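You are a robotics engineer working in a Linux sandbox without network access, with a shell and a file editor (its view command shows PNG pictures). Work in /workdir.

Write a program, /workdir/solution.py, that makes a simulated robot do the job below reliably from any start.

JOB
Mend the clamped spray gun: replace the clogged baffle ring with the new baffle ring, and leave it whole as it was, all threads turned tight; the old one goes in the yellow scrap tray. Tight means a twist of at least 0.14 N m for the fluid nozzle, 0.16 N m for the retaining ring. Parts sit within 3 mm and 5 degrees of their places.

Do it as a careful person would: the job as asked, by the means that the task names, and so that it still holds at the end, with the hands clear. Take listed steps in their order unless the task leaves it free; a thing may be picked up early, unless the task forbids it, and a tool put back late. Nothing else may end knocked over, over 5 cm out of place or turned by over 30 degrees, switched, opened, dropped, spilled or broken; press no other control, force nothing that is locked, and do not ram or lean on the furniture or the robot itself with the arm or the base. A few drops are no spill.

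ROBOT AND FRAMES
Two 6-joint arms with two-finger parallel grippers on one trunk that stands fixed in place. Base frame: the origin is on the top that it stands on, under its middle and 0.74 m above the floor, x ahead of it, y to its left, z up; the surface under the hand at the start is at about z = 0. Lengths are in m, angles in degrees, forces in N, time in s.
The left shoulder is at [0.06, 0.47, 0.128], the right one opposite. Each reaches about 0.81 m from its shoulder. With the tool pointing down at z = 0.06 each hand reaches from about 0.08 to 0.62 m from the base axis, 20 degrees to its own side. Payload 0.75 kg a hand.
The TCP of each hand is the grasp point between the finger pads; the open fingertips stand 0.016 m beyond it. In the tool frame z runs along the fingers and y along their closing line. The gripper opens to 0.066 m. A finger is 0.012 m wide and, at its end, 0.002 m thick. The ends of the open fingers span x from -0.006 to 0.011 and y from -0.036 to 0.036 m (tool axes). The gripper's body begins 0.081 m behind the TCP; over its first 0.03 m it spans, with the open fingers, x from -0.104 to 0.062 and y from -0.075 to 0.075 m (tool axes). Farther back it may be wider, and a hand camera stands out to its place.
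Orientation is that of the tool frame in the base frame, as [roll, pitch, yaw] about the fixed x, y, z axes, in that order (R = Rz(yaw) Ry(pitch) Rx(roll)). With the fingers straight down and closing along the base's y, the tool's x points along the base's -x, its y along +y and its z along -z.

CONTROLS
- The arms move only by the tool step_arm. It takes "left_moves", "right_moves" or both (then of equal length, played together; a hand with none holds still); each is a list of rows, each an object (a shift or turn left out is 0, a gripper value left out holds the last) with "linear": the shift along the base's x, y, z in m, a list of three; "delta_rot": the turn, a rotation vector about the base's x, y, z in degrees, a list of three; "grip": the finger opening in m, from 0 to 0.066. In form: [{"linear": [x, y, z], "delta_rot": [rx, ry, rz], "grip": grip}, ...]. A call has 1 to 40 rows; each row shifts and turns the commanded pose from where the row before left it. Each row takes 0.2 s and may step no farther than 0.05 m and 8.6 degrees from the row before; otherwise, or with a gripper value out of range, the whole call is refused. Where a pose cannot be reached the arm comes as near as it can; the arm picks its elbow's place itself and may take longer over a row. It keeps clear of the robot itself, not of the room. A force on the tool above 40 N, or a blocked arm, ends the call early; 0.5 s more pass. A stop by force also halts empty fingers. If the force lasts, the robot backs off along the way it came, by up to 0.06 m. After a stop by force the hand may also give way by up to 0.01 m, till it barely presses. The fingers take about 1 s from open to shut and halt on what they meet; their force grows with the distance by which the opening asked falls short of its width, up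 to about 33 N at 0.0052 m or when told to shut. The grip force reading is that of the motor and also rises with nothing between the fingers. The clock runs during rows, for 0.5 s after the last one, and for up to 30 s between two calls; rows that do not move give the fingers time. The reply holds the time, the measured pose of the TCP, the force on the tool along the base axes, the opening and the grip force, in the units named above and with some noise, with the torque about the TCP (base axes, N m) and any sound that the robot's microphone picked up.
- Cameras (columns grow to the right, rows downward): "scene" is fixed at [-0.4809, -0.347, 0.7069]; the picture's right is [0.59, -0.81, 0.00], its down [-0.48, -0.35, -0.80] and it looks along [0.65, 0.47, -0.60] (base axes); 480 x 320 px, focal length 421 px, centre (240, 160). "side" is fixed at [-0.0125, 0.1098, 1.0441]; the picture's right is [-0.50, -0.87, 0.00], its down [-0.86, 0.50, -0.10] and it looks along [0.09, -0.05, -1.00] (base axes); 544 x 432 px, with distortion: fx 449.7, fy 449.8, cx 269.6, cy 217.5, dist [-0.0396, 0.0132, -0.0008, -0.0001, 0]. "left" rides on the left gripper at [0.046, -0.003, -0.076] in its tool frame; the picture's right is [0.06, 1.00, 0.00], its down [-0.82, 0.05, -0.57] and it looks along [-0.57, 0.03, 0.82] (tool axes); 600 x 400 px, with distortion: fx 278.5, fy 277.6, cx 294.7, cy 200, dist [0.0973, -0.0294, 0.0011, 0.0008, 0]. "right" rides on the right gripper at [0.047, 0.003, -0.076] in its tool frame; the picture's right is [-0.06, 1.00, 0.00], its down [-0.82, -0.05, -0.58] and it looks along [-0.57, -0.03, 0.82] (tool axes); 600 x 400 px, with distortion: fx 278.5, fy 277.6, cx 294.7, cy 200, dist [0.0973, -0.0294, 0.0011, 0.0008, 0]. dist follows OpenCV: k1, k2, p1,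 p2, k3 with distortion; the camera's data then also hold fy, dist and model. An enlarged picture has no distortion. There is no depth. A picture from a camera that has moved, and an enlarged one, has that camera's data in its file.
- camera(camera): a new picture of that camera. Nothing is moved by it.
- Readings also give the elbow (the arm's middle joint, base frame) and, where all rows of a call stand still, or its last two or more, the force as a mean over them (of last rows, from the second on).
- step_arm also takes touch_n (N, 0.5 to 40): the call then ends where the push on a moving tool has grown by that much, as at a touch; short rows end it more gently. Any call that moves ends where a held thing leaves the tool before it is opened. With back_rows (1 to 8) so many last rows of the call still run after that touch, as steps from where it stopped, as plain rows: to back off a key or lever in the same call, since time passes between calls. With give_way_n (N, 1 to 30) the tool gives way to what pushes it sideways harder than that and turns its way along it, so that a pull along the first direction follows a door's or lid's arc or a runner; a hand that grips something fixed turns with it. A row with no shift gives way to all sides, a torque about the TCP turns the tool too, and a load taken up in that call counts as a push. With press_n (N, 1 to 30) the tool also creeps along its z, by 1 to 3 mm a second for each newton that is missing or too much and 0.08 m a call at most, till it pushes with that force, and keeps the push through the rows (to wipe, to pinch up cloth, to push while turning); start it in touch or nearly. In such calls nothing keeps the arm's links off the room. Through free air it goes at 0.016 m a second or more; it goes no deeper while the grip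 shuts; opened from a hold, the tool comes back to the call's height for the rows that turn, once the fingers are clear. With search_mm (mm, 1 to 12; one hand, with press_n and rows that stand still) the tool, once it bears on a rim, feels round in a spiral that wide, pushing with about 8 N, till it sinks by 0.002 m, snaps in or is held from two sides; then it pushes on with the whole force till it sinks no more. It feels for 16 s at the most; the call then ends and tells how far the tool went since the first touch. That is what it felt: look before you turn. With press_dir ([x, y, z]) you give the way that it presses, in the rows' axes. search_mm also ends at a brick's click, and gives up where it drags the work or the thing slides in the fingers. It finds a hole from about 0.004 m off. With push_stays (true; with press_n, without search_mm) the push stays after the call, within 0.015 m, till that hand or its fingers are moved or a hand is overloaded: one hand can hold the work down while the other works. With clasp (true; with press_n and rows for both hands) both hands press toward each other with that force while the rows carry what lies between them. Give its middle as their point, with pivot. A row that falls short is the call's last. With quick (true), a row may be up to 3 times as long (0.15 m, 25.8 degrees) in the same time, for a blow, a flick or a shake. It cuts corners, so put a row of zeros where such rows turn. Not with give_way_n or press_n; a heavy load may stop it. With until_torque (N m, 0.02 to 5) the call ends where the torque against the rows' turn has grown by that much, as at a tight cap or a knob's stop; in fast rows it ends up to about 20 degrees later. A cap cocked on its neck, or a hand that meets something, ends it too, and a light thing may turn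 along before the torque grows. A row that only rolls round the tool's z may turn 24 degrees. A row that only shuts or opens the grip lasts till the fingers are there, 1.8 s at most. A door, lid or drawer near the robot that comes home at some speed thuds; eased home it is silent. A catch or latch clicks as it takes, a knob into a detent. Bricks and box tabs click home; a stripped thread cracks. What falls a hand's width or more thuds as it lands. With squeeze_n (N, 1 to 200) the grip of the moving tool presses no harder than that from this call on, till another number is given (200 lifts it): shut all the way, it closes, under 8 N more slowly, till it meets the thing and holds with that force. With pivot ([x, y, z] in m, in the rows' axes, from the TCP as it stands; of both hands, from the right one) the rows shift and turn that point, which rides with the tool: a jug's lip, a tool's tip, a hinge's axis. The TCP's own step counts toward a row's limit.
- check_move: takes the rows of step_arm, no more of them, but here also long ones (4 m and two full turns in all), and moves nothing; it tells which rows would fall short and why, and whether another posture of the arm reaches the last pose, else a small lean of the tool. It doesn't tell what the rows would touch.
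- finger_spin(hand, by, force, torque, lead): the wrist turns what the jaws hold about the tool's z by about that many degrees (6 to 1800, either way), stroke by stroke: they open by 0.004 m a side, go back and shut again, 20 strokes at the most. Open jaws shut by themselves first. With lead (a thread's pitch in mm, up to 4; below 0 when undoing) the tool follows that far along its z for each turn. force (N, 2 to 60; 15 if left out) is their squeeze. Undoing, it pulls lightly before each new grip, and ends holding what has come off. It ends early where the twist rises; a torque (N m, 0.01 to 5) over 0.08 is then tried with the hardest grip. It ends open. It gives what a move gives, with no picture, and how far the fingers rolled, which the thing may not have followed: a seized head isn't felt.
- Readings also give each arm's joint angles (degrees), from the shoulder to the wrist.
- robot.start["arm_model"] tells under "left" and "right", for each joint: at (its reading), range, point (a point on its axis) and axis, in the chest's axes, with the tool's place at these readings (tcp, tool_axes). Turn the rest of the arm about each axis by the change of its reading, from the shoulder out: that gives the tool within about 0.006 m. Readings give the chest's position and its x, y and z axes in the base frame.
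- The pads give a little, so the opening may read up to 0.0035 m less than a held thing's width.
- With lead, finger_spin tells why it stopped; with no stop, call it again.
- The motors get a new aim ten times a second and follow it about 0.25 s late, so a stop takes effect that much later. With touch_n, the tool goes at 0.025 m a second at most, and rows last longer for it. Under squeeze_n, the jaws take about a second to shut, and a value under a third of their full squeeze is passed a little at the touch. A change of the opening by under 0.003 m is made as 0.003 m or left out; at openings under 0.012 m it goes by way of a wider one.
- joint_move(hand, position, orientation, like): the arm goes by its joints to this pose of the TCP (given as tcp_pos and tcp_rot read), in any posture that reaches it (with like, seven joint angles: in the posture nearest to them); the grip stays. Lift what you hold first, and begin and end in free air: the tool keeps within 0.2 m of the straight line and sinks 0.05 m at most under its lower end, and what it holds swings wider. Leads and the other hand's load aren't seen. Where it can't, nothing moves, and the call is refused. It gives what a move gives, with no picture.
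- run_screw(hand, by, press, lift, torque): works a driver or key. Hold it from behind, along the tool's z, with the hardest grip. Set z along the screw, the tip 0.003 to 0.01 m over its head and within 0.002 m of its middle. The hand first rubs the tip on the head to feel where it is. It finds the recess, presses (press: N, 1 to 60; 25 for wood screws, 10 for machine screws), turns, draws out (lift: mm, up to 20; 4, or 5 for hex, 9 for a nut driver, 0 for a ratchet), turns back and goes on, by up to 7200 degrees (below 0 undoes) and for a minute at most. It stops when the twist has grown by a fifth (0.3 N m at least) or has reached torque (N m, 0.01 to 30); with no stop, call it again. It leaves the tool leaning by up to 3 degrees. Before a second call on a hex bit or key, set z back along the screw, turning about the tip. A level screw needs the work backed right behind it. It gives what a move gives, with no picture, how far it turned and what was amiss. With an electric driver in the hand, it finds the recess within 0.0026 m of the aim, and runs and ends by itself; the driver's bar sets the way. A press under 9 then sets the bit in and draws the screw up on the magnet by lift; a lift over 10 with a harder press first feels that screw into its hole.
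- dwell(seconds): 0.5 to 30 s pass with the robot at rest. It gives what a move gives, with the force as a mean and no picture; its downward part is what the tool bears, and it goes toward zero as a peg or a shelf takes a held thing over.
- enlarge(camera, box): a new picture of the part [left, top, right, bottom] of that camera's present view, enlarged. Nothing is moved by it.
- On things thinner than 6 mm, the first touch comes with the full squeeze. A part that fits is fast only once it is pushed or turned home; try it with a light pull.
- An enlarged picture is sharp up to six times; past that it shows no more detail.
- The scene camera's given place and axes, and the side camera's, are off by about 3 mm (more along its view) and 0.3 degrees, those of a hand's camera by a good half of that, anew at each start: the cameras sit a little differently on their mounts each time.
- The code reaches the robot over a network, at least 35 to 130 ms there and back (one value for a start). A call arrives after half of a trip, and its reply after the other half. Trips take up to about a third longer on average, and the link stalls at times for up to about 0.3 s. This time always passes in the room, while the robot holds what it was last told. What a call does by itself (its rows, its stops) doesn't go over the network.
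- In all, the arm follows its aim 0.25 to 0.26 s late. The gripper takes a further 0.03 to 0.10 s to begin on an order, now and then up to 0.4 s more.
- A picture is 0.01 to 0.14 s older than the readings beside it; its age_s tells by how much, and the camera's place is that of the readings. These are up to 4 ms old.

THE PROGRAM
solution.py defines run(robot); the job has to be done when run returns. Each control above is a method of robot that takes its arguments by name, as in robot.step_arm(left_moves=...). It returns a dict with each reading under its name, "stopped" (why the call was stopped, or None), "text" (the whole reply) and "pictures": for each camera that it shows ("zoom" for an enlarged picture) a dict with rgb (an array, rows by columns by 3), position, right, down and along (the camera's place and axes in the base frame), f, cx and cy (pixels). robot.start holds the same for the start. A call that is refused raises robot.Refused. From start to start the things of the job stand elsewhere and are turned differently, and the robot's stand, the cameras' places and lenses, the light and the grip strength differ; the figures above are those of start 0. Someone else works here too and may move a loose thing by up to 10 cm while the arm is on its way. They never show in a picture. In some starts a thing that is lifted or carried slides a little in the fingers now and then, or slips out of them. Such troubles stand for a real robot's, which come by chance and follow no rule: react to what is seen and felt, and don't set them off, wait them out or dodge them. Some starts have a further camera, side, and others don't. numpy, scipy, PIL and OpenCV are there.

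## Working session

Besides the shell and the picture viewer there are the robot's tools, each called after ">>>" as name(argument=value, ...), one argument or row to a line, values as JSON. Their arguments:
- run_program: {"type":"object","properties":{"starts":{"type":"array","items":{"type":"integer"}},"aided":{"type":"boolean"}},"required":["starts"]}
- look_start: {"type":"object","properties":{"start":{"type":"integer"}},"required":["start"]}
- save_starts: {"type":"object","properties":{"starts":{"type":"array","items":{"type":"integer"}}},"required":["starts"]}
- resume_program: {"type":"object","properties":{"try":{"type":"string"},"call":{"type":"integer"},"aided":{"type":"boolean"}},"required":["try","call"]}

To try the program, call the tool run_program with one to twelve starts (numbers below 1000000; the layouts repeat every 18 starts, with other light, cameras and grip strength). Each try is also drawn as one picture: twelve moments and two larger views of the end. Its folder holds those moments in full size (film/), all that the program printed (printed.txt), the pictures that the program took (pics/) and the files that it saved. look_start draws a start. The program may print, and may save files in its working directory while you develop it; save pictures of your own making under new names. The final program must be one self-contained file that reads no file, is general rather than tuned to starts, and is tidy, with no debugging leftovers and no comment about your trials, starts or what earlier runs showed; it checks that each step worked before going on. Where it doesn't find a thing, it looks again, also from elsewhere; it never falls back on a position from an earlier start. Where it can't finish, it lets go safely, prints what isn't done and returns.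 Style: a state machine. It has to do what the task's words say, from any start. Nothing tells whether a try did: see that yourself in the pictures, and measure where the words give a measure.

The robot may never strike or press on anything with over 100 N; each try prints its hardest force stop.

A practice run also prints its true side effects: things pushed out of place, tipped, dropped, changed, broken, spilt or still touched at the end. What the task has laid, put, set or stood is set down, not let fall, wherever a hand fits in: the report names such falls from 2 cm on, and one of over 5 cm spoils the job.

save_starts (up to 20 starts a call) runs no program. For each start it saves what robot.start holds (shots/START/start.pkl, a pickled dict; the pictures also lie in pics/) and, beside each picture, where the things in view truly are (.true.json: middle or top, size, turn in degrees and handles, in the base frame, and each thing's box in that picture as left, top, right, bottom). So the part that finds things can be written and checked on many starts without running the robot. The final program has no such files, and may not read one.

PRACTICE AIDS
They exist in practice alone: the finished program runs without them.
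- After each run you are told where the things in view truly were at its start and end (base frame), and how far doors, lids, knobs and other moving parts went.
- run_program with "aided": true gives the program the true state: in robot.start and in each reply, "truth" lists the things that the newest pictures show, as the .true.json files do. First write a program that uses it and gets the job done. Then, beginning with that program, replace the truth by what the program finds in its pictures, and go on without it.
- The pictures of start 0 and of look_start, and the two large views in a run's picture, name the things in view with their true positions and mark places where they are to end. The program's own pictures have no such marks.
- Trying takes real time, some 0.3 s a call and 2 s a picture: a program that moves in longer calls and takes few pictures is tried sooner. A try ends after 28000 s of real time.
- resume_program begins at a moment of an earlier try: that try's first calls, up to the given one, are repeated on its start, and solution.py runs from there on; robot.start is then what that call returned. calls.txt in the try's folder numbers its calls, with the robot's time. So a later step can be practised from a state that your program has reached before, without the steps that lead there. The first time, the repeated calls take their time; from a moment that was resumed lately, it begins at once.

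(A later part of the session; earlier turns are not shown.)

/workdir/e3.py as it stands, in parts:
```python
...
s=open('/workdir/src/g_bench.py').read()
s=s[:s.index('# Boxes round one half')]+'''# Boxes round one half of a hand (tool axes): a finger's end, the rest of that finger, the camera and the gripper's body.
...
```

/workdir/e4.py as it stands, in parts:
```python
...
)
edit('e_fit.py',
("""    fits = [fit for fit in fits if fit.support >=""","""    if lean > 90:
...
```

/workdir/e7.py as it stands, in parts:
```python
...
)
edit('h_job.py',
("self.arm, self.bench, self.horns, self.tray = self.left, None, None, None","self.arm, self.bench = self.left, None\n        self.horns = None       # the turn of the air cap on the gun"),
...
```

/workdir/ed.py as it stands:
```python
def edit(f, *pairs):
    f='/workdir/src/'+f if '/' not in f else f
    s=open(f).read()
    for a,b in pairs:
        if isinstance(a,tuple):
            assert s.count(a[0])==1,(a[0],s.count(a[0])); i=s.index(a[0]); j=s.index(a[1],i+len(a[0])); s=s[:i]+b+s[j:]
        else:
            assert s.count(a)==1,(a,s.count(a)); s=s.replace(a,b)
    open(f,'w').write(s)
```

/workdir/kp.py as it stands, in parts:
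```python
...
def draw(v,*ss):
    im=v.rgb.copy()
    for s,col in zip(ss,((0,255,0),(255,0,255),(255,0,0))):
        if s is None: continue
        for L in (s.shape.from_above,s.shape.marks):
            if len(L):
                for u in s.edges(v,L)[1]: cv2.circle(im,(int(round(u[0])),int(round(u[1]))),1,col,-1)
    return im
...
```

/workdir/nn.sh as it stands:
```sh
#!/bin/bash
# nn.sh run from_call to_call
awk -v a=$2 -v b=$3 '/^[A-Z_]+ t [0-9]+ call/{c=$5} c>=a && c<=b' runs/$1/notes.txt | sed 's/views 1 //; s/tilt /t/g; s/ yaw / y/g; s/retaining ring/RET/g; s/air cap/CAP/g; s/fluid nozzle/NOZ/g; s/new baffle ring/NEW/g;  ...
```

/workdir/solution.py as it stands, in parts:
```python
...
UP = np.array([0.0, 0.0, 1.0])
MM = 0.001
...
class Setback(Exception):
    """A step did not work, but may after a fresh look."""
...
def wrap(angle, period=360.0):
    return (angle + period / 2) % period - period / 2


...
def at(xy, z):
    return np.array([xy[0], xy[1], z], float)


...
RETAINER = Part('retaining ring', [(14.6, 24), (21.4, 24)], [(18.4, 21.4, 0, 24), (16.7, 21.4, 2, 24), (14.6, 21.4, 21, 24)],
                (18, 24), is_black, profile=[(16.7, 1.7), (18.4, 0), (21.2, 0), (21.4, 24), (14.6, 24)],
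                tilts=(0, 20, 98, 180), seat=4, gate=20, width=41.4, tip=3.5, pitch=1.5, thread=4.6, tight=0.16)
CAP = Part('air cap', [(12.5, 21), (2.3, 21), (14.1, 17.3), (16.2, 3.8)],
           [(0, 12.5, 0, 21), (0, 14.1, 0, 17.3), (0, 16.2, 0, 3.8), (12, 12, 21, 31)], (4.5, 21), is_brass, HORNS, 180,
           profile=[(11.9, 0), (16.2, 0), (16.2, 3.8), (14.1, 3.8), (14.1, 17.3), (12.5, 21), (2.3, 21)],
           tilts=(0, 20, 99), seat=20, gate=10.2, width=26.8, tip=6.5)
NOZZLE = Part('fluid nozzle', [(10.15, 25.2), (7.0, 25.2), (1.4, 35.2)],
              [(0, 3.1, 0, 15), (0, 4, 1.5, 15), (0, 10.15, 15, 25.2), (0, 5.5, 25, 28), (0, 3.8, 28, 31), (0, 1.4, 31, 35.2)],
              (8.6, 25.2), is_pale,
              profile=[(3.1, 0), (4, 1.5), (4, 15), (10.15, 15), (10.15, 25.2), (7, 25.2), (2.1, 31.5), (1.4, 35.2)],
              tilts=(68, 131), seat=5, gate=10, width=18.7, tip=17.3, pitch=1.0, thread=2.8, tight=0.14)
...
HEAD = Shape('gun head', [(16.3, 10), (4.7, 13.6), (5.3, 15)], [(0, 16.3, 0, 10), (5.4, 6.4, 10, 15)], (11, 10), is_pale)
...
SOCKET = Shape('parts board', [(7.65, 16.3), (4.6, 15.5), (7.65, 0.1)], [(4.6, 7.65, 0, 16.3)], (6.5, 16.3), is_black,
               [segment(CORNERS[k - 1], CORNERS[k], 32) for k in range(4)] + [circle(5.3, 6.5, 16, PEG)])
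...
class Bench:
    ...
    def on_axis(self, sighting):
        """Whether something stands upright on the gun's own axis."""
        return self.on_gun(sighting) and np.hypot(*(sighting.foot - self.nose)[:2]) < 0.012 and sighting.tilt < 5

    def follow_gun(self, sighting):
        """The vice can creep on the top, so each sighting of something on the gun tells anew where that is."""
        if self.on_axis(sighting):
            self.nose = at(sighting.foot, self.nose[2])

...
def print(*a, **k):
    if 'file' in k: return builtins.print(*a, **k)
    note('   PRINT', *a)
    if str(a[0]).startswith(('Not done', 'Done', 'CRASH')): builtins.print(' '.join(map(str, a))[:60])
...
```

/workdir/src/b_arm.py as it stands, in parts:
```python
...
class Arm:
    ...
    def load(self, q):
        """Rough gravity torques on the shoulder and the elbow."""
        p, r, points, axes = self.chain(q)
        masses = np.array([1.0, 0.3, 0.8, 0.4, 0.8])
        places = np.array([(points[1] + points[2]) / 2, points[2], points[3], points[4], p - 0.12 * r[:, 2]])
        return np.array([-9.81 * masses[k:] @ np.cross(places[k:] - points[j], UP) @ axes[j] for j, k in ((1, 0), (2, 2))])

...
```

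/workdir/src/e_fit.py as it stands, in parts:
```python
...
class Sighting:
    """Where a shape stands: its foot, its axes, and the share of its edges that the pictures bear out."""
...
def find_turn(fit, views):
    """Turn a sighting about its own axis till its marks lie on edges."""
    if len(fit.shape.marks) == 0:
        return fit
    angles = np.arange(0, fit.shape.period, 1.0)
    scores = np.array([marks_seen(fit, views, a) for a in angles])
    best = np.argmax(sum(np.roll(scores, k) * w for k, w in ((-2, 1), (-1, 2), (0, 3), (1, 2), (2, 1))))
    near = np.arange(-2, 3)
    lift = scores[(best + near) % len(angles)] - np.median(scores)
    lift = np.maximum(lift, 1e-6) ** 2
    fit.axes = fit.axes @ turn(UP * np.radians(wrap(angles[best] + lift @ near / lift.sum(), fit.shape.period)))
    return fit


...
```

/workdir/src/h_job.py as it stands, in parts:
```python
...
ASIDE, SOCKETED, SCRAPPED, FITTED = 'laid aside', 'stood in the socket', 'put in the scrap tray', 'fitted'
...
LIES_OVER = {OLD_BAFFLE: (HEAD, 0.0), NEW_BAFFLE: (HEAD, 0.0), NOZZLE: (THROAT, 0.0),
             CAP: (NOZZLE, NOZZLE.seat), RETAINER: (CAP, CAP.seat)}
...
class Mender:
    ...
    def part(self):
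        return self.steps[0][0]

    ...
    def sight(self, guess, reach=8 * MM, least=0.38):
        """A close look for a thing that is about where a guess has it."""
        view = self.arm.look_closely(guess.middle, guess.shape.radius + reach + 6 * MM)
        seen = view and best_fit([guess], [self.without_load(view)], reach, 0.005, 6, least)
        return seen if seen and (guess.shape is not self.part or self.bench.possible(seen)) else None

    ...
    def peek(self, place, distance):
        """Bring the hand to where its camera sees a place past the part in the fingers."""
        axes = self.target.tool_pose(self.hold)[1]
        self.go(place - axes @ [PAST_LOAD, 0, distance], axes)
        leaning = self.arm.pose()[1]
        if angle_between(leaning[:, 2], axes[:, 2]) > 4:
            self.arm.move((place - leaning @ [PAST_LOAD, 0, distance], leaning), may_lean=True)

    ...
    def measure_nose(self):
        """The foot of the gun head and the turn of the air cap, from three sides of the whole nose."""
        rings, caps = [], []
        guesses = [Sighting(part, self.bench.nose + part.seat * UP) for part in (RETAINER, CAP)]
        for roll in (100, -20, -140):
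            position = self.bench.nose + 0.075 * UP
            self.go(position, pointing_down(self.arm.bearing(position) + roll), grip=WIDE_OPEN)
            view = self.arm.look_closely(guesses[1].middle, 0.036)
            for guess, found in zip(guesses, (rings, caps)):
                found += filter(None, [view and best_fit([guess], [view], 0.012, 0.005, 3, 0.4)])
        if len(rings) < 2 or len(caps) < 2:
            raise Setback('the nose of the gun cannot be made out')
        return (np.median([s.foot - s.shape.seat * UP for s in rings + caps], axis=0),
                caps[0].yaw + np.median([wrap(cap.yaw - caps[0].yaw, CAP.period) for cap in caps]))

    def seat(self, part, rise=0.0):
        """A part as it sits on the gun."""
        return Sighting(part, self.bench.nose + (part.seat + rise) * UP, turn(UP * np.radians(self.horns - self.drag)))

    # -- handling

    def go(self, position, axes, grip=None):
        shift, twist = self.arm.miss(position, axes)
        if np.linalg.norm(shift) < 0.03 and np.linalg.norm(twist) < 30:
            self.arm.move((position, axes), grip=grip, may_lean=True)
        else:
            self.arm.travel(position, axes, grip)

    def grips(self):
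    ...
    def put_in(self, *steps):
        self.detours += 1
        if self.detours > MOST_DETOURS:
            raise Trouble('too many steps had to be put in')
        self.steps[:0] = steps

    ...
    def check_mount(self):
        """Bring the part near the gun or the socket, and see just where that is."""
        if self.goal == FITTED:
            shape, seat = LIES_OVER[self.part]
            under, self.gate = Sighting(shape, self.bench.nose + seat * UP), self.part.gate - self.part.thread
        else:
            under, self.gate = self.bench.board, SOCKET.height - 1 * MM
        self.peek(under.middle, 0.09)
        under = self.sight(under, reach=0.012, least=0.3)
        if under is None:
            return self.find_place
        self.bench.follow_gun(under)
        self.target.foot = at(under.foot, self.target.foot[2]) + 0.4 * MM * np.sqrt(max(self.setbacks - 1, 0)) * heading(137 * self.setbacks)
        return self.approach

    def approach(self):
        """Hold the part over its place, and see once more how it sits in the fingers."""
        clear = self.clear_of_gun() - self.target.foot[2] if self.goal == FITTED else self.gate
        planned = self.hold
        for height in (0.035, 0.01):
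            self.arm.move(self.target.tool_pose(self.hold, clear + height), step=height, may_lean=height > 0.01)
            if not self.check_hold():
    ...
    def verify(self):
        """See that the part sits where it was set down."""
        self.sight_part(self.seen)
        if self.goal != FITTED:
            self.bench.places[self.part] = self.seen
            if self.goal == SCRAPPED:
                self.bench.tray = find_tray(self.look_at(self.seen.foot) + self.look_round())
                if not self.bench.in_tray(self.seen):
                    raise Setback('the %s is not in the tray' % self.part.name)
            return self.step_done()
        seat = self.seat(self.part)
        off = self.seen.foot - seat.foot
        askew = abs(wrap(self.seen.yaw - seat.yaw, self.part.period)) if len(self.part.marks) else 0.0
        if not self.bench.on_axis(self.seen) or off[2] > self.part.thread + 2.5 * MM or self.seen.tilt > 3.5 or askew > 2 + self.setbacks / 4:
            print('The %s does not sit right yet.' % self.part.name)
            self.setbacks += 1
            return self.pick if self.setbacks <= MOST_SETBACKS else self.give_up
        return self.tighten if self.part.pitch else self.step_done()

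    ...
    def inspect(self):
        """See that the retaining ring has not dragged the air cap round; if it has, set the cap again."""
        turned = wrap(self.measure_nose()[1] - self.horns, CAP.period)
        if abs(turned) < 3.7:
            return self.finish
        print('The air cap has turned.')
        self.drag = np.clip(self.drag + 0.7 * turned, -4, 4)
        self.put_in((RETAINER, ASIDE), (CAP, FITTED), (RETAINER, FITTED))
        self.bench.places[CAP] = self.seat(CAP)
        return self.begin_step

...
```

```bash
cd /workdir && cat > /tmp/e.py <<'EOF'
from ed import edit
edit('e_fit.py',
('''    near = np.arange(-2, 3)
    lift = scores[(best + near) % len(angles)] - np.median(scores)
    lift = np.maximum(lift, 1e-6) ** 2
''','''    near = np.arange(-6, 7)
    summit = scores[(best + near) % len(angles)]
    lift = (summit - summit.min()) ** 2 + 1e-9
'''))
edit('h_job.py',
('''        return (np.median([s.foot - s.shape.seat * UP for s in rings + caps], axis=0),
                caps[0].yaw + np.median([wrap(cap.yaw - caps[0].yaw, CAP.period) for cap in caps]))
''','''        yaws = np.array([caps[0].yaw + wrap(cap.yaw - caps[0].yaw, CAP.period) for cap in caps])
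        return (np.median([s.foot - s.shape.seat * UP for s in rings + caps], axis=0),
                np.clip(yaws, np.median(yaws) - 2, np.median(yaws) + 2).mean())
'''),
('''    # -- handling
''','''    def sits_right(self, seen, askew):
        """Whether a part is down on its seat, or on its thread, and turned by no more than so much from how it belongs."""
        seat = self.seat(seen.shape, seen.shape.thread)
        return (self.bench.on_axis(seen) and seen.tilt < 3.5 and seen.foot[2] < seat.foot[2] + 3 * MM
                and (len(seen.shape.marks) == 0 or abs(wrap(seen.yaw - seat.yaw, seen.shape.period)) < askew))

    # -- handling
'''),
(('''        if self.goal == FITTED:
            shape, seat = LIES_OVER[self.part]''','''        self.target.foot = at(under.foot'''),
'''        if self.goal == FITTED:
            shape, seat = LIES_OVER[self.part]
            guess, self.gate = Sighting(shape, self.bench.nose + seat * UP), self.part.gate - self.part.thread
        else:
            guess, self.gate = self.bench.board, SOCKET.height - 1 * MM
        self.peek(guess.middle, 0.09)
        under = self.sight(guess, reach=0.012, least=0.3)
        if guess.shape is CAP and not (under and self.sits_right(under, 5)):
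            self.put_in((RETAINER, ASIDE), (CAP, FITTED))
            self.bench.places[CAP] = under or guess
            raise Setback('the air cap is no longer in its place')
        if under is None:
            return self.find_place
        self.bench.follow_gun(under)
        if guess.shape in (HEAD, NOZZLE, CAP):
            rise = np.clip(under.foot[2] - guess.foot[2], -2 * MM, 2 * MM)
            self.bench.nose[2] += rise
            self.target.foot[2] += rise
'''),
(('''        seat = self.seat(self.part)
        off = self.seen.foot''','''            print('The %s does not sit'''),'''        if not self.sits_right(self.seen, 2 + self.setbacks / 4):
'''),
('abs(turned) < 3.7','abs(turned) < 3.3'))
EOF
PYTHONPATH=/workdir python3 /tmp/e.py; ./build.sh; cat dev_slip.py >> solution.py; python3 -m py_compile solution.py; grep -n "def pick" -A18 src/h_job.py | head -5
```

```text
1974 solution.py
370:    def pick(self):
371-        planned, (position, axes) = self.seen, self.grasp()
372-        near = position - 0.014 * axes[:, 2]
373-        self.go(position - HOVER * axes[:, 2], axes)
374-        self.arm.move((near, axes), step=0.008)
```

>>> run_program(
  starts=[7,8,10,12,15,16],
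  aided=true,
)

```text
start 7: the program ran to its end; ended at 474 s after 265 calls; force stops 0; side effects: none; picture: runs/026_start7/film.png
truly, at the start (base frame, m): new baffle ring middle [0.065, 0.324, 0.017], turned 67.0 degrees; air cap middle [0.179, 0.04, 0.155], turned -90.0 degrees; retaining ring middle [0.179, 0.04, 0.136], turned -90.0 degrees; scrap top [0.115, -0.244, 0.004], turned -75.0 degrees; spray gun leaflet middle [0.364, -0.014, 0.133], turned -87.0 degrees; gun parts board middle [0.102, 0.257, 0.014], turned -92.0 degrees; clamped spray gun middle [0.179, 0.01, 0.068], turned -90.0 degrees; lacquer bottle middle [0.179, -0.71, 0.02], turned -180.0 degrees; yellow scrap tray middle [0.115, -0.244, 0.015], turned -75.0 degrees; red touch-up bottle middle [0.079, -0.7, 0.02], turned -180.0 degrees
truly, at the end (base frame, m): new baffle ring middle [0.065, 0.324, 0.017], turned 67.0 degrees; air cap middle [0.073, 0.127, 0.014], turned -64.0 degrees; fluid nozzle middle [0.279, 0.339, 0.01], turned -106.0 degrees; retaining ring middle [0.079, 0.229, 0.024], turned -120.0 degrees; clogged baffle ring middle [0.179, 0.04, 0.135], turned -90.0 degrees; scrap top [0.115, -0.244, 0.004], turned -75.0 degrees; clamped spray gun middle [0.179, 0.01, 0.068], turned -90.0 degrees; spray gun leaflet middle [0.364, -0.014, 0.133], turned -87.0 degrees; gun parts board middle [0.102, 0.257, 0.014], turned -92.0 degrees; yellow scrap tray middle [0.115, -0.244, 0.015], turned -75.0 degrees
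Not done: fluid nozzle not stood in the socket; clogged baff

start 8: the program ran to its end; ended at 1758 s after 734 calls; force stops 0; side effects: none; picture: runs/026_start8/film.png
truly, at the start (base frame, m): new baffle ring middle [0.005, 0.24, 0.005], turned 123.0 degrees; air cap middle [0.129, 0.04, 0.155], turned -90.0 degrees; retaining ring middle [0.129, 0.04, 0.136], turned -90.0 degrees; scrap top [0.021, -0.223, 0.004], turned -79.0 degrees; spray gun leaflet middle [0.334, -0.008, 0.133], turned -98.0 degrees; gun parts board middle [0.107, 0.247, 0.014], turned -89.0 degrees; clamped spray gun middle [0.129, 0.01, 0.068], turned -90.0 degrees
truly, at the end (base frame, m): new baffle ring middle [0.129, 0.04, 0.135], turned -134.0 degrees; air cap middle [0.134, 0.262, 0.028], turned -99.0 degrees; fluid nozzle middle [0.06, 0.126, 0.01], turned 89.0 degrees; retaining ring middle [0.087, 0.215, 0.024], turned -35.0 degrees; clogged baffle ring middle [0.019, -0.223, 0.009], turned -74.0 degrees; scrap top [0.021, -0.223, 0.004], turned -79.0 degrees; gun parts board middle [0.107, 0.247, 0.014], turned -89.0 degrees; spray gun leaflet middle [0.334, -0.008, 0.133], turned -98.0 degrees; clamped spray gun middle [0.129, 0.01, 0.068], turned -90.0 degrees; yellow scrap tray middle [0.021, -0.223, 0.015], turned -79.0 degrees
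Not done: fluid nozzle not stood in the socket; fluid nozzle

start 10: the program ran to its end; ended at 1229 s after 429 calls; force stops 0; side effects: none; picture: runs/026_start10/film.png
truly, at the start (base frame, m): new baffle ring middle [0.159, 0.204, 0.017], turned -52.0 degrees; air cap middle [0.179, 0.04, 0.155], turned -90.0 degrees; retaining ring middle [0.179, 0.04, 0.136], turned -90.0 degrees; scrap top [0.074, -0.217, 0.004], turned -71.0 degrees; spray gun leaflet middle [0.401, 0.049, 0.133], turned -87.0 degrees; clamped spray gun middle [0.179, 0.01, 0.068], turned -90.0 degrees; gun parts board middle [0.167, 0.253, 0.014], turned -89.0 degrees; lacquer bottle middle [0.179, -0.71, 0.02], turned -180.0 degrees
truly, at the end (base frame, m): new baffle ring middle [0.159, 0.204, 0.017], turned -52.0 degrees; air cap middle [0.225, 0.267, 0.028], turned -179.0 degrees; fluid nozzle middle [0.204, 0.159, 0.01], turned 1.0 degrees; retaining ring middle [0.165, 0.267, 0.024], turned -60.0 degrees; clogged baffle ring middle [0.179, 0.04, 0.135], turned -90.0 degrees; scrap top [0.074, -0.217, 0.004], turned -71.0 degrees; gun parts board middle [0.167, 0.253, 0.014], turned -89.0 degrees; spray gun leaflet middle [0.401, 0.049, 0.133], turned -87.0 degrees; clamped spray gun middle [0.179, 0.01, 0.068], turned -90.0 degrees; yellow scrap tray middle [0.074, -0.217, 0.015], turned -71.0 degrees
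Not done: fluid nozzle not stood in the socket; clogged baff

start 12: the program ran to its end; ended at 1107 s after 755 calls; force stops 0; side effects: none; picture: runs/026_start12/film.png
truly, at the start (base frame, m): new baffle ring middle [0.084, 0.194, 0.017], turned -80.0 degrees; air cap middle [0.179, 0.04, 0.155], turned -90.0 degrees; retaining ring middle [0.179, 0.04, 0.136], turned -90.0 degrees; scrap top [0.106, -0.204, 0.004], turned -82.0 degrees; spray gun leaflet middle [0.396, 0.062, 0.133], turned -98.0 degrees; clamped spray gun middle [0.179, 0.01, 0.068], turned -90.0 degrees; yellow scrap tray middle [0.106, -0.204, 0.015], turned -82.0 degrees; gun parts board middle [0.104, 0.245, 0.014], turned -119.0 degrees
truly, at the end (base frame, m): new baffle ring middle [0.179, 0.039, 0.135], turned 0.0 degrees; air cap middle [0.179, 0.04, 0.155], turned -87.0 degrees; fluid nozzle middle [0.179, 0.04, 0.142], turned 151.0 degrees; retaining ring middle [0.179, 0.04, 0.136], turned -95.0 degrees; clogged baffle ring middle [0.105, -0.198, 0.009], turned -89.0 degrees; scrap top [0.106, -0.204, 0.004], turned -82.0 degrees; gun parts board middle [0.105, 0.246, 0.014], turned -118.0 degrees; spray gun leaflet middle [0.396, 0.062, 0.133], turned -98.0 degrees; clamped spray gun middle [0.179, 0.01, 0.068], turned -90.0 degrees; yellow scrap tray middle [0.106, -0.204, 0.015], turned -82.0 degrees
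Done.

start 15: the program ran to its end; ended at 1030 s after 687 calls; force stops 0; side effects: none; picture: runs/026_start15/film.png
truly, at the start (base frame, m): new baffle ring middle [0.08, 0.283, 0.014], turned -31.0 degrees; air cap middle [0.179, 0.04, 0.155], turned -90.0 degrees; retaining ring middle [0.179, 0.04, 0.136], turned -90.0 degrees; scrap top [0.118, -0.202, 0.004], turned -94.0 degrees; spray gun leaflet middle [0.394, 0.061, 0.133], turned -96.0 degrees; gun parts board middle [0.163, 0.24, 0.014], turned -102.0 degrees; clamped spray gun middle [0.179, 0.01, 0.068], turned -90.0 degrees; lacquer bottle middle [0.179, -0.71, 0.02], turned -180.0 degrees; red touch-up bottle middle [0.079, -0.7, 0.02], turned -180.0 degrees
truly, at the end (base frame, m): new baffle ring middle [0.179, 0.04, 0.135], turned 46.0 degrees; air cap middle [0.179, 0.04, 0.155], turned -90.0 degrees; fluid nozzle middle [0.179, 0.04, 0.142], turned -34.0 degrees; retaining ring middle [0.179, 0.04, 0.136], turned -81.0 degrees; clogged baffle ring middle [0.12, -0.198, 0.009], turned -71.0 degrees; scrap top [0.118, -0.202, 0.004], turned -94.0 degrees; gun parts board middle [0.163, 0.24, 0.014], turned -102.0 degrees; spray gun leaflet middle [0.394, 0.061, 0.133], turned -96.0 degrees; clamped spray gun middle [0.179, 0.01, 0.068], turned -90.0 degrees; yellow scrap tray middle [0.118, -0.202, 0.015], turned -94.0 degrees
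Done.

start 16: the program ran to its end; ended at 1118 s after 755 calls; force stops 0; side effects: none; picture: runs/026_start16/film.png
truly, at the start (base frame, m): new baffle ring middle [0.123, 0.255, 0.017], turned -20.0 degrees; air cap middle [0.129, -0.01, 0.155], turned -90.0 degrees; retaining ring middle [0.129, -0.01, 0.136], turned -90.0 degrees; scrap top [0.035, -0.237, 0.004], turned -82.0 degrees; spray gun leaflet middle [0.306, -0.036, 0.133], turned -93.0 degrees; clamped spray gun middle [0.129, -0.04, 0.068], turned -90.0 degrees; gun parts board middle [0.077, 0.203, 0.014], turned -99.0 degrees; yellow scrap tray middle [0.035, -0.237, 0.015], turned -82.0 degrees
truly, at the end (base frame, m): new baffle ring middle [0.129, -0.01, 0.135], turned -45.0 degrees; air cap middle [0.129, -0.01, 0.155], turned 93.0 degrees; fluid nozzle middle [0.129, -0.01, 0.142], turned -74.0 degrees; retaining ring middle [0.129, -0.01, 0.136], turned -84.0 degrees; scrap top [0.035, -0.237, 0.004], turned -82.0 degrees; gun parts board middle [0.078, 0.201, 0.014], turned -100.0 degrees; spray gun leaflet middle [0.306, -0.036, 0.133], turned -93.0 degrees; yellow scrap tray middle [0.035, -0.237, 0.015], turned -82.0 degrees; clamped spray gun middle [0.129, -0.04, 0.068], turned -90.0 degrees
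Done.
```

```bash
cd /workdir && python3 sm.py 026; ./nn.sh 026_start7 205 265 | grep -v "settle\|mv" | cut -c1-140 | head -40
```

```text
026_start7 FAIL 474.4 265 F8  | ! 137 heard: thud; check_ground@136 INJECTED CAP at [118. 113. 216.]; search@143 CAP/aside; ! 222 heard: thud; check_mount@221 INJECTED NOZ at [172. 155. 219.]; search@228 NOZ/sock; ! 248 left hand out of reach, approached as far as arm can: row 8 (row 8: arm would meet r ...12 more
026_start8 FAIL 1758.3 734 F11  | check_ground@146 INJECTED CAP at [125.  42. 217.]; ! 235 heard: thud; check_mount@234 INJECTED NOZ at [143.  86. 218.]; search@241 NOZ/sock; check_ground@285 INJECTED OLD at [125.  38. 222.]; ! 423 stopped in row 1 (left hand): held thing left tool; commanded pose is now measured o; check_ground@422 left arm was stopped: stopped in row 1 (left hand): held thing left to ...13 more
026_start10 FAIL 1229.2 429 F17  | ! 197 heard: thud; check_mount@196 INJECTED NOZ at [206. 152. 220.]; search@203 NOZ/sock; search@237 NOZ/sock; search@277 NOZ/sock; search@299 NOZ/sock; search@333 NOZ/sock ...5 more
026_start12 OK 1107.0 755 F17 .16/.24/.29 .33/.21/.66 | pick@133 CAP has moved; check_mount@302 INJECTED NEW at [ 87. 190. 166.]; search@309 NEW/fitted; check_mount@382 INJECTED NOZ at [125. 191. 192.]; search@389 NOZ/fitted; check_mount@553 INJECTED CAP at [ 51. 238. 165.]; search@560 CAP/fitted 
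026_start15 OK 1030.0 687 F12 .14/.27/.30 .24/.29/.76 | check_ground@136 INJECTED CAP at [176.  42. 218.]; ! 219 heard: thud; check_mount@218 INJECTED NOZ at [206. 114. 220.]; search@225 NOZ/sock; check_ground@263 INJECTED OLD at [184. -44. 218.]; search@270 OLD/tray; search@292 OLD/tray 
026_start16 OK 1117.5 755 F10 .23/.26/.31 .25/.31/.54 | check_mount@276 INJECTED NEW at [124. 252. 194.]; search@283 NEW/fitted; check_mount@510 INJECTED CAP at [ 48. 107. 195.]; search@517 CAP/fitted; check_mount@592 INJECTED RET at [ 59. 175. 140.]; search@599 RET/fitted 
LIFT t 372 call 219 pic 55 NOZ/stood in the socket p [172.9 41.1 165.2] y82
 fit NOZ [173.6 42.7 145.8] t0.9 y-134.1 sup 0.81 pic 56 TRUE [180. 40.] z 146 t1 y91.0
CARRY t 374 call 221 pic 56 NOZ/stood in the socket p [173. 41.2 178.2] y82
CHECK_MOUNT t 374 call 221 pic 56 NOZ/stood in the socket p [173. 41.2 178.2] y82
 ! 222 heard: thud
 PRINT Setback: INJECTED NOZ at [172. 155. 219.]
RECOVER t 380 call 224 pic 56 NOZ/stood in the socket p [171.7 155.3 219.2] y10
SEARCH t 383 call 228 pic 56 NOZ/stood in the socket p [171.6 156. 223.1] y10
 fit parts board [131.5 221.4 12.4] t0.0 y-0.9 sup 0.65 views 7 pic 63 
EXAMINE t 419 call 242 pic 63 NOZ/stood in the socket p [129.7 159.4 239.9] y25
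 ! 248 left hand out of reach, approached as far as the arm can: row 8 (row 8: the arm would meet the robot's body; short by 0.002
 fit NOZ None views 3 pic 66 TRUE [279. 339.] z -4 t90 y-106.0
EXAMINE t 437 call 249 pic 66 NOZ/stood in the socket p [-55.1 137.2 221.1] y-102
 ! 250 left hand out of reach, approached as far as the arm can: row 37 (row 37: joint 6 at its end (1 is at the shoulder); short 
EXAMINE t 462 call 251 pic 66 NOZ/stood in the socket p [171.2 94.3 217.4] y111
EXAMINE t 462 call 251 pic 66 NOZ/stood in the socket p [171.2 94.3 217.4] y111
EXAMINE t 462 call 251 pic 66 NOZ/stood in the socket p [171.2 94.3 217.4] y111
EXAMINE t 462 call 251 pic 66 NOZ/stood in the socket p [171.2 94.3 217.4] y111
EXAMINE t 462 call 251 pic 66 NOZ/stood in the socket p [171.2 94.3 217.4] y111
 PRINT Setback: the NOZ is nowhere to be seen
RECOVER t 462 call 251 pic 66 NOZ/stood in the socket p [171.2 94.3 217.4] y111
 ! 252 left hand out of reach, approached as far as the arm can: row 1 (row 1: joint 6 at its end (1 is at the shoulder); short by
 PRINT Setback: the left arm cannot reach [0.2 0.1 0.2]
RECOVER t 465 call 253 pic 66 NOZ/stood in the socket p [171.9 94.5 217.7] y111
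 PRINT Setback: the left arm cannot reach [0.2 0.1 0.2]
RECOVER t 466 call 255 pic 66 NOZ/stood in the socket p [172. 94.2 217.7] y111
 PRINT Setback: the left arm cannot reach [0.2 0.1 0.2]
RECOVER t 468 call 257 pic 66 NOZ/stood in the socket p [172.1 94. 218.1] y111
 PRINT Setback: the left arm cannot reach [0.2 0.1 0.2]
RECOVER t 470 call 259 pic 66 NOZ/stood in the socket p [172.1 94. 217.8] y111
 PRINT Setback: the left arm cannot reach [0.2 0.1 0.2]
RECOVER t 471 call 261 pic 66 NOZ/stood in the socket p [172.1 93.7 218.1] y111
 PRINT Setback: the left arm cannot reach [0.2 0.1 0.2]
GIVE_UP t 473 call 263 pic 66 NOZ/stood in the socket p [172.2 93.4 218.5] y111
 PRINT Not done: NOZ not stood in the socket; OLD not put in the scrap tray; NEW not fitted; NOZ not fitted; CAP not fitted; RET n
WITHDRAW t 473 call 263 pic 66 NOZ/stood in the socket p [172.2 93.4 218.5] y111
 PRINT While letting go: the left arm cannot reach [0.2 0.1 0.2]
 PRINT While letting go: the left arm cannot reach [0.2 0.3 0.3]
END 474.4 265
```

```bash
cd /workdir && grep "^ *! 2[45]" runs/026_start7/notes.txt | head -2; ./nn.sh 026_start10 203 300 | grep -v "settle\|mv\|^BEGIN\|parts board" | sed 's/NOZ.stood in the socket//' | cut -c1-110 | head -36
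```

```text
      ! 248 left hand out of reach, approached as far as the arm can: row 8 (row 8: the arm would meet the robot's body; short by 0.002 m and 3.0 degrees)
      ! 250 left hand out of reach, approached as far as the arm can: row 37 (row 37: joint 6 at its end (1 is at the shoulder); short by 0.006 m and 2.0 degrees)
SEARCH t 312 call 203 pic 49  p [206.3 152.7 219.8] y-56
EXAMINE t 346 call 217 pic 56  p [131.3 160.4 239.4] y25
 fit NOZ None views 3 pic 59 TRUE [204. 159.] z -2 t90 y1.0
EXAMINE t 365 call 223 pic 59  p [169.8 84.3 221.6] y6
 fit NOZ None views 3 pic 62 TRUE [204. 159.] z -2 t90 y1.0
EXAMINE t 396 call 229 pic 62  p [179.4 36.4 220.5] y0
 fit NOZ [205.5 139. 10.4] t89.6 y4.6 sup 0.45 views 3 pic 65 TRUE [204. 159.] z -2 t90 y1.0
LOCATE t 427 call 235 pic 65  p [162.8 151.1 219.4] y10
 grasp 0.19 slant 75 lean 15
 fit NOZ None pic 66 TRUE [204. 159.] z -2 t90 y1.0
SEARCH t 447 call 237 pic 66  p [203.6 174.2 55.4] y-89
EXAMINE t 486 call 251 pic 73  p [129.7 160.2 239.4] y45
 fit NOZ None views 3 pic 76 TRUE [204. 159.] z -2 t90 y1.0
EXAMINE t 505 call 257 pic 76  p [180.3 74.9 220.8] y33
 fit NOZ None views 3 pic 79 TRUE [204. 159.] z -2 t90 y1.0
EXAMINE t 538 call 263 pic 79  p [177.8 35.8 221.6] y25
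 fit NOZ None views 3 pic 82 TRUE [204. 159.] z -2 t90 y1.0
EXAMINE t 570 call 269 pic 82  p [164.9 68.9 220.3] y30
 fit NOZ [205.2 138.7 10. ] t90.0 y4.1 sup 0.50 views 3 pic 85 TRUE [204. 159.] z -2 t90 y1.0
LOCATE t 602 call 275 pic 85  p [171.8 136.2 221. ] y35
 grasp 0.18 slant 75 lean 15
 fit NOZ None pic 86 TRUE [204. 159.] z -2 t90 y1.0
SEARCH t 624 call 277 pic 86  p [205.3 176.3 56. ] y-89
EXAMINE t 663 call 291 pic 93  p [129.3 159.6 239.6] y65
 fit NOZ [205.6 138.7 11.6] t90.0 y4.1 sup 0.43 views 3 pic 96 TRUE [204. 159.] z -2 t90 y1.0
LOCATE t 682 call 297 pic 96  p [183.3 125.3 221.1] y59
 grasp 0.24 slant 75 lean 15
 fit NOZ None pic 97 TRUE [204. 159.] z -2 t90 y1.0
SEARCH t 707 call 299 pic 97  p [204.8 174.4 59.1] y-89
```

```bash
cd /workdir && ./nn.sh 026_start8 400 560 | grep -v "settle\|mv\|^BEGIN\|parts board" | sed 's/NOZ.stood in the socket//' | cut -c1-110 | head -44
```

```text
LOWER t 636 call 400 pic 93 NOZ/laid aside p [21.1 144. 31.7] y43
VERIFY t 643 call 406 pic 93 NOZ/laid aside p [21.5 142.5 58.6] y43
 fit NOZ [34. 154. 23.8] t130.8 y-21.7 sup 0.61 pic 94 TRUE [28. 143.] z -8 t131 y61.0
LOCATE t 643 call 407 pic 94  p [21.5 142.5 58.6] y43
 grasp 0.32 slant 110 lean 27
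 fit NOZ [33.6 154.2 23.7] t130.9 y-21.5 sup 0.59 pic 95 TRUE [28. 143.] z -8 t131 y61.0
LOCATE t 661 call 410 pic 95 NOZ/fitted p [3.8 145.6 55.7] y-146
 grasp 0.26 slant 110 lean 27
 fit NOZ [33.3 154.3 24.1] t130.8 y-21.8 sup 0.61 pic 96 TRUE [28. 143.] z -8 t131 y61.0
PICK t 668 call 412 pic 96 NOZ/fitted p [4. 145.3 54.8] y-146
 grasp 0.44 slant 110 lean 27
 fit NOZ [33.5 154.3 23.9] t130.8 y-21.7 sup 0.67 pic 97 TRUE [28. 143.] z -8 t131 y61.0
LIFT t 688 call 420 pic 97 NOZ/fitted p [20.2 147.4 29.8] y-145
 fit NOZ None pic 98 TRUE [43. 147.] z -3 t94 y102.0
 fit NOZ None pic 98 TRUE [43. 147.] z -3 t94 y102.0
CARRY t 690 call 422 pic 98 NOZ/fitted p [20.7 149. 48. ] y-145
CARRY t 690 call 422 pic 98  p [20.7 149. 48. ] y-145
CARRY t 690 call 422 pic 98 NOZ/laid aside p [20.7 149. 48. ] y-145
 grasp 0.84 slant 105 lean 27
CHECK_GROUND t 690 call 422 pic 98 NOZ/laid aside p [20.7 149. 48. ] y-145
 ! 423 stopped in row 1 (left hand): the held thing left the tool; the commanded pose is now the measured one
 PRINT Setback: the left arm was stopped: stopped in row 1 (left hand): the held thing left the tool; the comm
RECOVER t 708 call 423 pic 98 NOZ/laid aside p [19. 146.3 52.7] y-145
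SEARCH t 714 call 427 pic 98 NOZ/laid aside p [18.5 147.3 111.9] y-145
EXAMINE t 745 call 441 pic 105 NOZ/laid aside p [130.1 160.7 239.3] y25
 fit NOZ [64.5 153.8 2.5] t65.4 y-1.6 sup 0.46 views 3 pic 108 TRUE [52. 147.] z -9 t65 y115.0
LOCATE t 765 call 447 pic 108 NOZ/laid aside p [9.1 160.3 220.1] y-17
 grasp 0.14 slant 45 lean 26
 fit NOZ [63.8 154.5 2.8] t65.2 y-1.7 sup 0.58 pic 109 TRUE [52. 147.] z -9 t65 y115.0
LOCATE t 791 call 449 pic 109  p [25.7 152.3 54.7] y-150
 grasp 0.01 slant 45 lean 32
 fit NOZ [63.8 154.4 2.7] t65.0 y-1.8 sup 0.56 pic 110 TRUE [52. 147.] z -9 t65 y115.0
LOCATE t 798 call 451 pic 110 NOZ/fitted p [21.7 157.6 55. ] y-145
 grasp -0.04 slant 45 lean 31
 fit NOZ [63.6 154.5 2.6] t65.0 y-1.8 sup 0.58 pic 111 TRUE [52. 147.] z -9 t65 y115.0
PICK t 805 call 453 pic 111 NOZ/fitted p [21.7 158.9 55.1] y-145
 grasp -0.06 slant 45 lean 31
 fit NOZ [63.7 154.5 2.7] t65.0 y-1.8 sup 0.58 pic 112 TRUE [52. 147.] z -9 t65 y115.0
LIFT t 826 call 461 pic 112 NOZ/fitted p [37.4 151.2 30. ] y-145
 fit NOZ [63.7 155.3 25. ] t65.8 y-0.0 sup 0.59 pic 113 TRUE [53. 148.] z 15 t66 y116.0
CARRY t 828 call 463 pic 113 NOZ/fitted p [37.9 152. 48. ] y-145
CARRY t 828 call 463 pic 113  p [37.9 152. 48. ] y-145
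CARRY t 828 call 463 pic 113 NOZ/laid aside p [37.9 152. 48. ] y-145
 grasp 0.86 slant 45 lean 24
```

```bash
cd /workdir && sed -i 's/for L in (s.shape.from_above,s.shape.marks)/for L in (s.outline(v,s.tilt>45 or s.side_on([v])),s.shape.marks)/' kp.py && python3 kp.py 026_start10:66,86 026_start8:96,97,98,113 | cut -c1-100;  ./nn.sh 026_start8 463 735 | grep  "PRINT\|^CARRY\|^VERIFY\|^SEARCH" | sed 's/NOZ.stood in the socket//; s/ t [0-9]* call//; s/ pic [0-9]*//' | cut -c1-70 | head -40 | paste - -
```

```text
026_start10 66 (396, 600, 3) [0.56 0.55 0.55] False [0.79, 0.22, 0.13]
026_start10 86 (396, 600, 3) [0.56 0.53 0.52] False [0.81, 0.27, 0.2]
026_start8 96 (396, 600, 3) [1.19 1.27 1.44] True [0.64, 0.34, 0.17]
026_start8 97 (396, 600, 3) [1.17 1.23 1.34] True [0.74, 0.15, 0.21]
026_start8 98 (396, 600, 3) [1.35 1.38 1.42] True [0.11, 0.06, 0.07]
026_start8 98 (396, 600, 3) [1.36 1.38 1.4 ] False [0.09, 0.09, 0.06]
026_start8 113 (396, 600, 3) [1.02 1.15 1.21] True [0.17, 0.21, 0.1]
CARRY 463 NOZ/fitted p [37.9 152. 48. ] y-145	CARRY 463  p [37.9 152. 48. ] y-145
CARRY 463 NOZ/laid aside p [37.9 152. 48. ] y-145	VERIFY 476 NOZ/laid aside p [92.7 158.3 58.4] y141
SEARCH 479  p [98.3 153.9 58.6] y137	CARRY 517 NOZ/fitted p [101.9 150.4 47.1] y130
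CARRY 517  p [101.9 150.4 47.1] y130	CARRY 517 NOZ/laid aside p [101.9 150.4 47.1] y130
VERIFY 530 NOZ/laid aside p [37.8 131.3 55.2] y-180	SEARCH 534  p [17.9 128.5 45.3] y-2
SEARCH 556  p [17.6 126.6 45.8] y-1	SEARCH 579  p [17.3 128.9 48.5] y-1
SEARCH 602  p [17.5 134.2 47.3] y3	SEARCH 624  p [17.1 128.6 45.6] y-1
SEARCH 647  p [17.3 132.3 48.1] y4	SEARCH 670  p [16.9 127.8 48.4] y-2
SEARCH 692  p [17.7 128.3 45.4] y-1	SEARCH 715  p [17. 128.7 46.6] y-1
 PRINT Setback: the NOZ cannot be looked for	 PRINT Not done: NOZ not stood in the socket; NOZ not fitted; CAP not 
```

View /workdir/view/a.png

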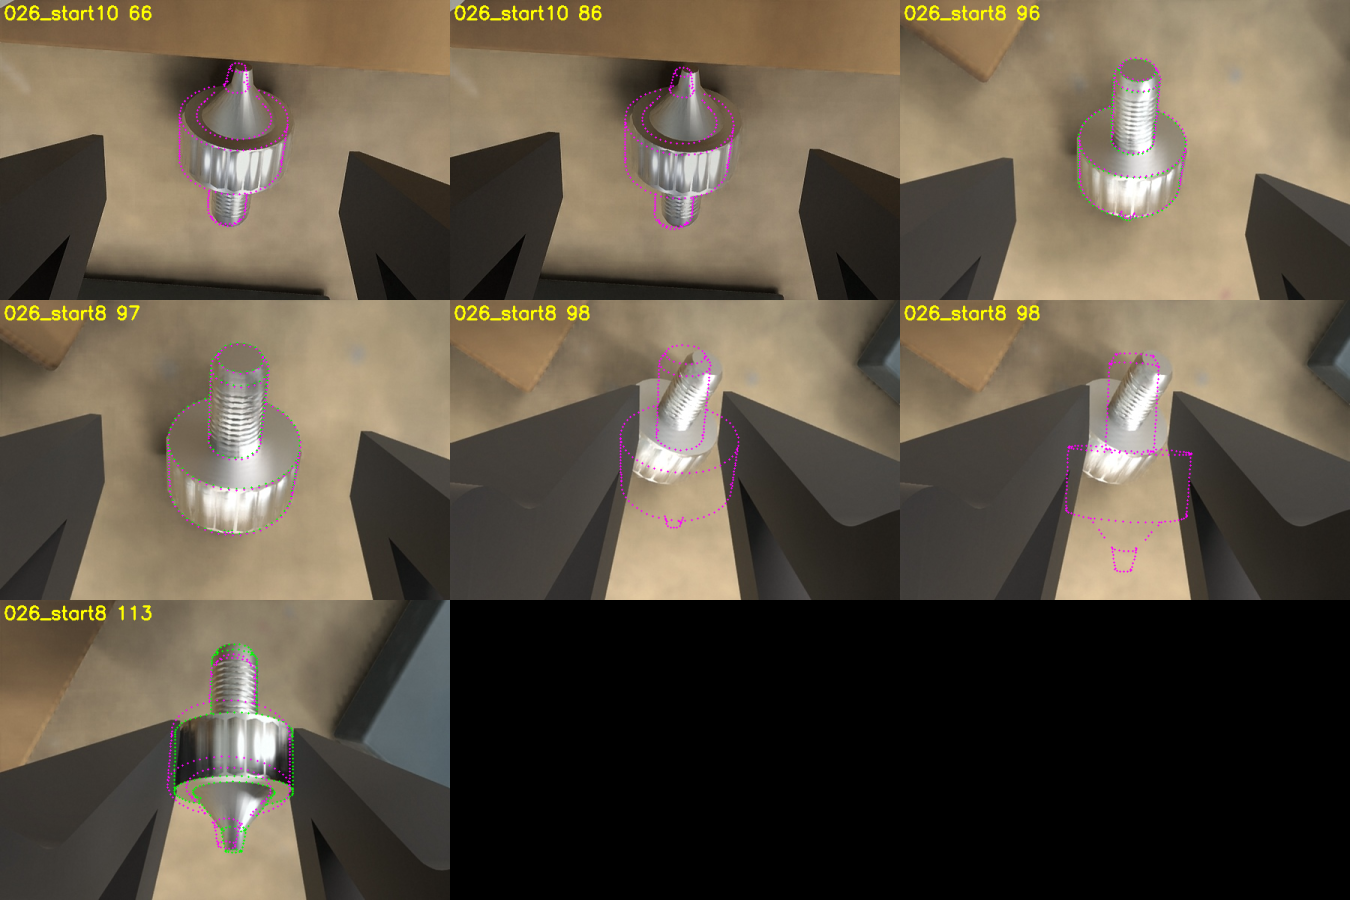

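```bash
cd /workdir && ./nn.sh 026_start8 412 421 | grep  "settle\|mv"; echo; ./nn.sh 026_start8 453 462 | grep  "settle\|mv"; for r in 026_start8 026_start12 026_start15; do echo $r; grep -E "grasp|^LIFT.*fluid|^LOWER.*fluid|^VERIFY.*fluid|^SEARCH|fit +fluid" runs/$r/notes.txt | awk '/grasp/{g=$0} /^LIFT/{print "pick",$5,g; n=1; next} /^VERIFY/{printf "verify %s ",$5; n=1; next} /^SEARCH/{print "search",$5} /fit /&&n{n=0; print}' | sed -E 's/ +fit +fluid nozzle//; s/views.*TRUE//; s/ +/ /g; s/yaw [-0-9.]+//g' | cut -c1-90 | head -24; done
```

```text
 settle 0 [0.5 -0.1 -0.1] [-0. -0.2 0.2] 
 mv miss [-0.2 0.1 0.1] F [-1.4, -0.7, 3.7] open 35.8
 settle 0 [0.2 -0.1 -0.1] [0.1 0.1 0. ] 
 mv miss [0.9 0.8 -1.4] F [-0.6, 0.2, -6.0] open 18.8
 mv miss [0.3 1.1 -1.5] F [0.3, -1.4, -5.1] open 18.8
 mv miss [0.7 1.7 -1.2] F [0.6, 0.6, -4.8] open 18.8
 mv miss [0.5 1.6 -1.8] F [0.6, -0.2, -5.0] open 16.8

 settle 0 [-0.2 0.8 -0.5] [0. -0.2 0.1] 
 mv miss [-0.6 -0.9 -0.3] F [-0.7, -1.3, 3.1] open 36.0
 settle 1 [-0. 0.4 0.4] [0.4 -0.2 0.1] 
 mv miss [0.5 0.8 -1.8] F [-0.1, 0.6, -3.9] open 18.6
 mv miss [-0.9 -0. -0.4] F [0.5, -0.4, -4.8] open 18.6
 mv miss [0.5 0.8 -2. ] F [1.0, -0.3, -5.8] open 18.6
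026_start8
pick 232 
 [125.4 43.5 145.2] tilt 0.9  sup 0.75 [129. 41.] z 145 tilt 1 
search 241
pick 391 grasp 0.06 slant 130 lean 23
 None [212. 118.] z 15 tilt 130 
verify 406 [ 34. 154. 23.8] tilt 130.8  sup 0.61 [ 28. 143.] z -8 tilt 131 
pick 420 grasp 0.44 slant 110 lean 27
 None [ 43. 147.] z -3 tilt 94 
search 427
pick 461 grasp -0.06 slant 45 lean 31
 [ 63.7 155.3 25. ] tilt 65.8  sup 0.59 [ 53. 148.] z 15 tilt 66 
verify 476 [119.5 135.5 -2.8] tilt 55.5  sup 0.35 [113. 143.] z -7 tilt 65 
search 479
pick 515 grasp 0.85 slant 45 lean 22
 [120.7 134.6 26. ] tilt 65.1  sup 0.57 [113. 144.] z 16 tilt 65 
verify 530 [ 73.5 127.6 10.4] tilt 90.0  sup 0.50 [ 60. 126.] z -1 tilt 90 
search 534
search 556
search 579
search 602
search 624
search 647
search 670
search 692
026_start12
pick 219 
 [179.6 36.3 144.3] tilt 0.1  sup 0.84 [180. 40.] z 143 tilt 0 
verify 241 [125.3 191.2 14.6] tilt 0.2  sup 0.82 [123. 195.] z 13 tilt 0 
search 309
pick 380 grasp 0.28 slant 0 lean 0
 [125.7 192.5 38.9] tilt 0.6  sup 0.87 [123. 196.] z 38 tilt 1 
search 389
pick 421 grasp 0.28 slant 0 lean 0
 [127.1 192.8 40.2] tilt 0.4  sup 0.90 [125. 197.] z 39 tilt 0 
verify 442 [179.6 35.9 129.7] tilt 0.1  sup 0.77 [179. 40.] z 128 tilt 0 
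search 560
026_start15
pick 216 
 [177.1 39.8 147.5] tilt 0.2  sup 0.82 [179. 40.] z 147 tilt 0 
search 225
search 270
search 292
pick 409 grasp 0.94 slant 40 lean 13
 [202.9 93.7 41. ] tilt 0.9  sup 0.79 [204. 95.] z 40 tilt 1 
verify 428 [177.6 40.3 129.2] tilt 0.2  sup 0.74 [179. 40.] z 128 tilt 0 
```

```bash
cd /workdir && grep -E "^ *(24[4-9]|25[0-3])\b" runs/026_start7/calls.txt | cut -c1-200; python3 - <<'EOF'
import pickle,numpy as np
s,_=pickle.load(open('/workdir/runs/026_start7/gen.pkl','rb')); print(s['arm_model']['left']['range'])
EOF
ls runs/026_start7/pics | sort -n | tail -6
```

```text
244 429.9 s step_arm
245 430.0 s enlarge
246 434.6 s step_arm
247 434.7 s enlarge
248 436.9 s step_arm
249 437.0 s enlarge
250 461.2 s step_arm
251 462.2 s step_arm
252 463.4 s step_arm
253 464.6 s step_arm
[[-175.0, 175.0], [-104.0, 70.0], [0.0, 0.0], [2.0, 178.0], [-175.0, 175.0], [-105.0, 126.0], [-175.0, 175.0]]
282_zoom.json
282_zoom.png
284_zoom.json
284_zoom.png
286_zoom.json
286_zoom.png
```

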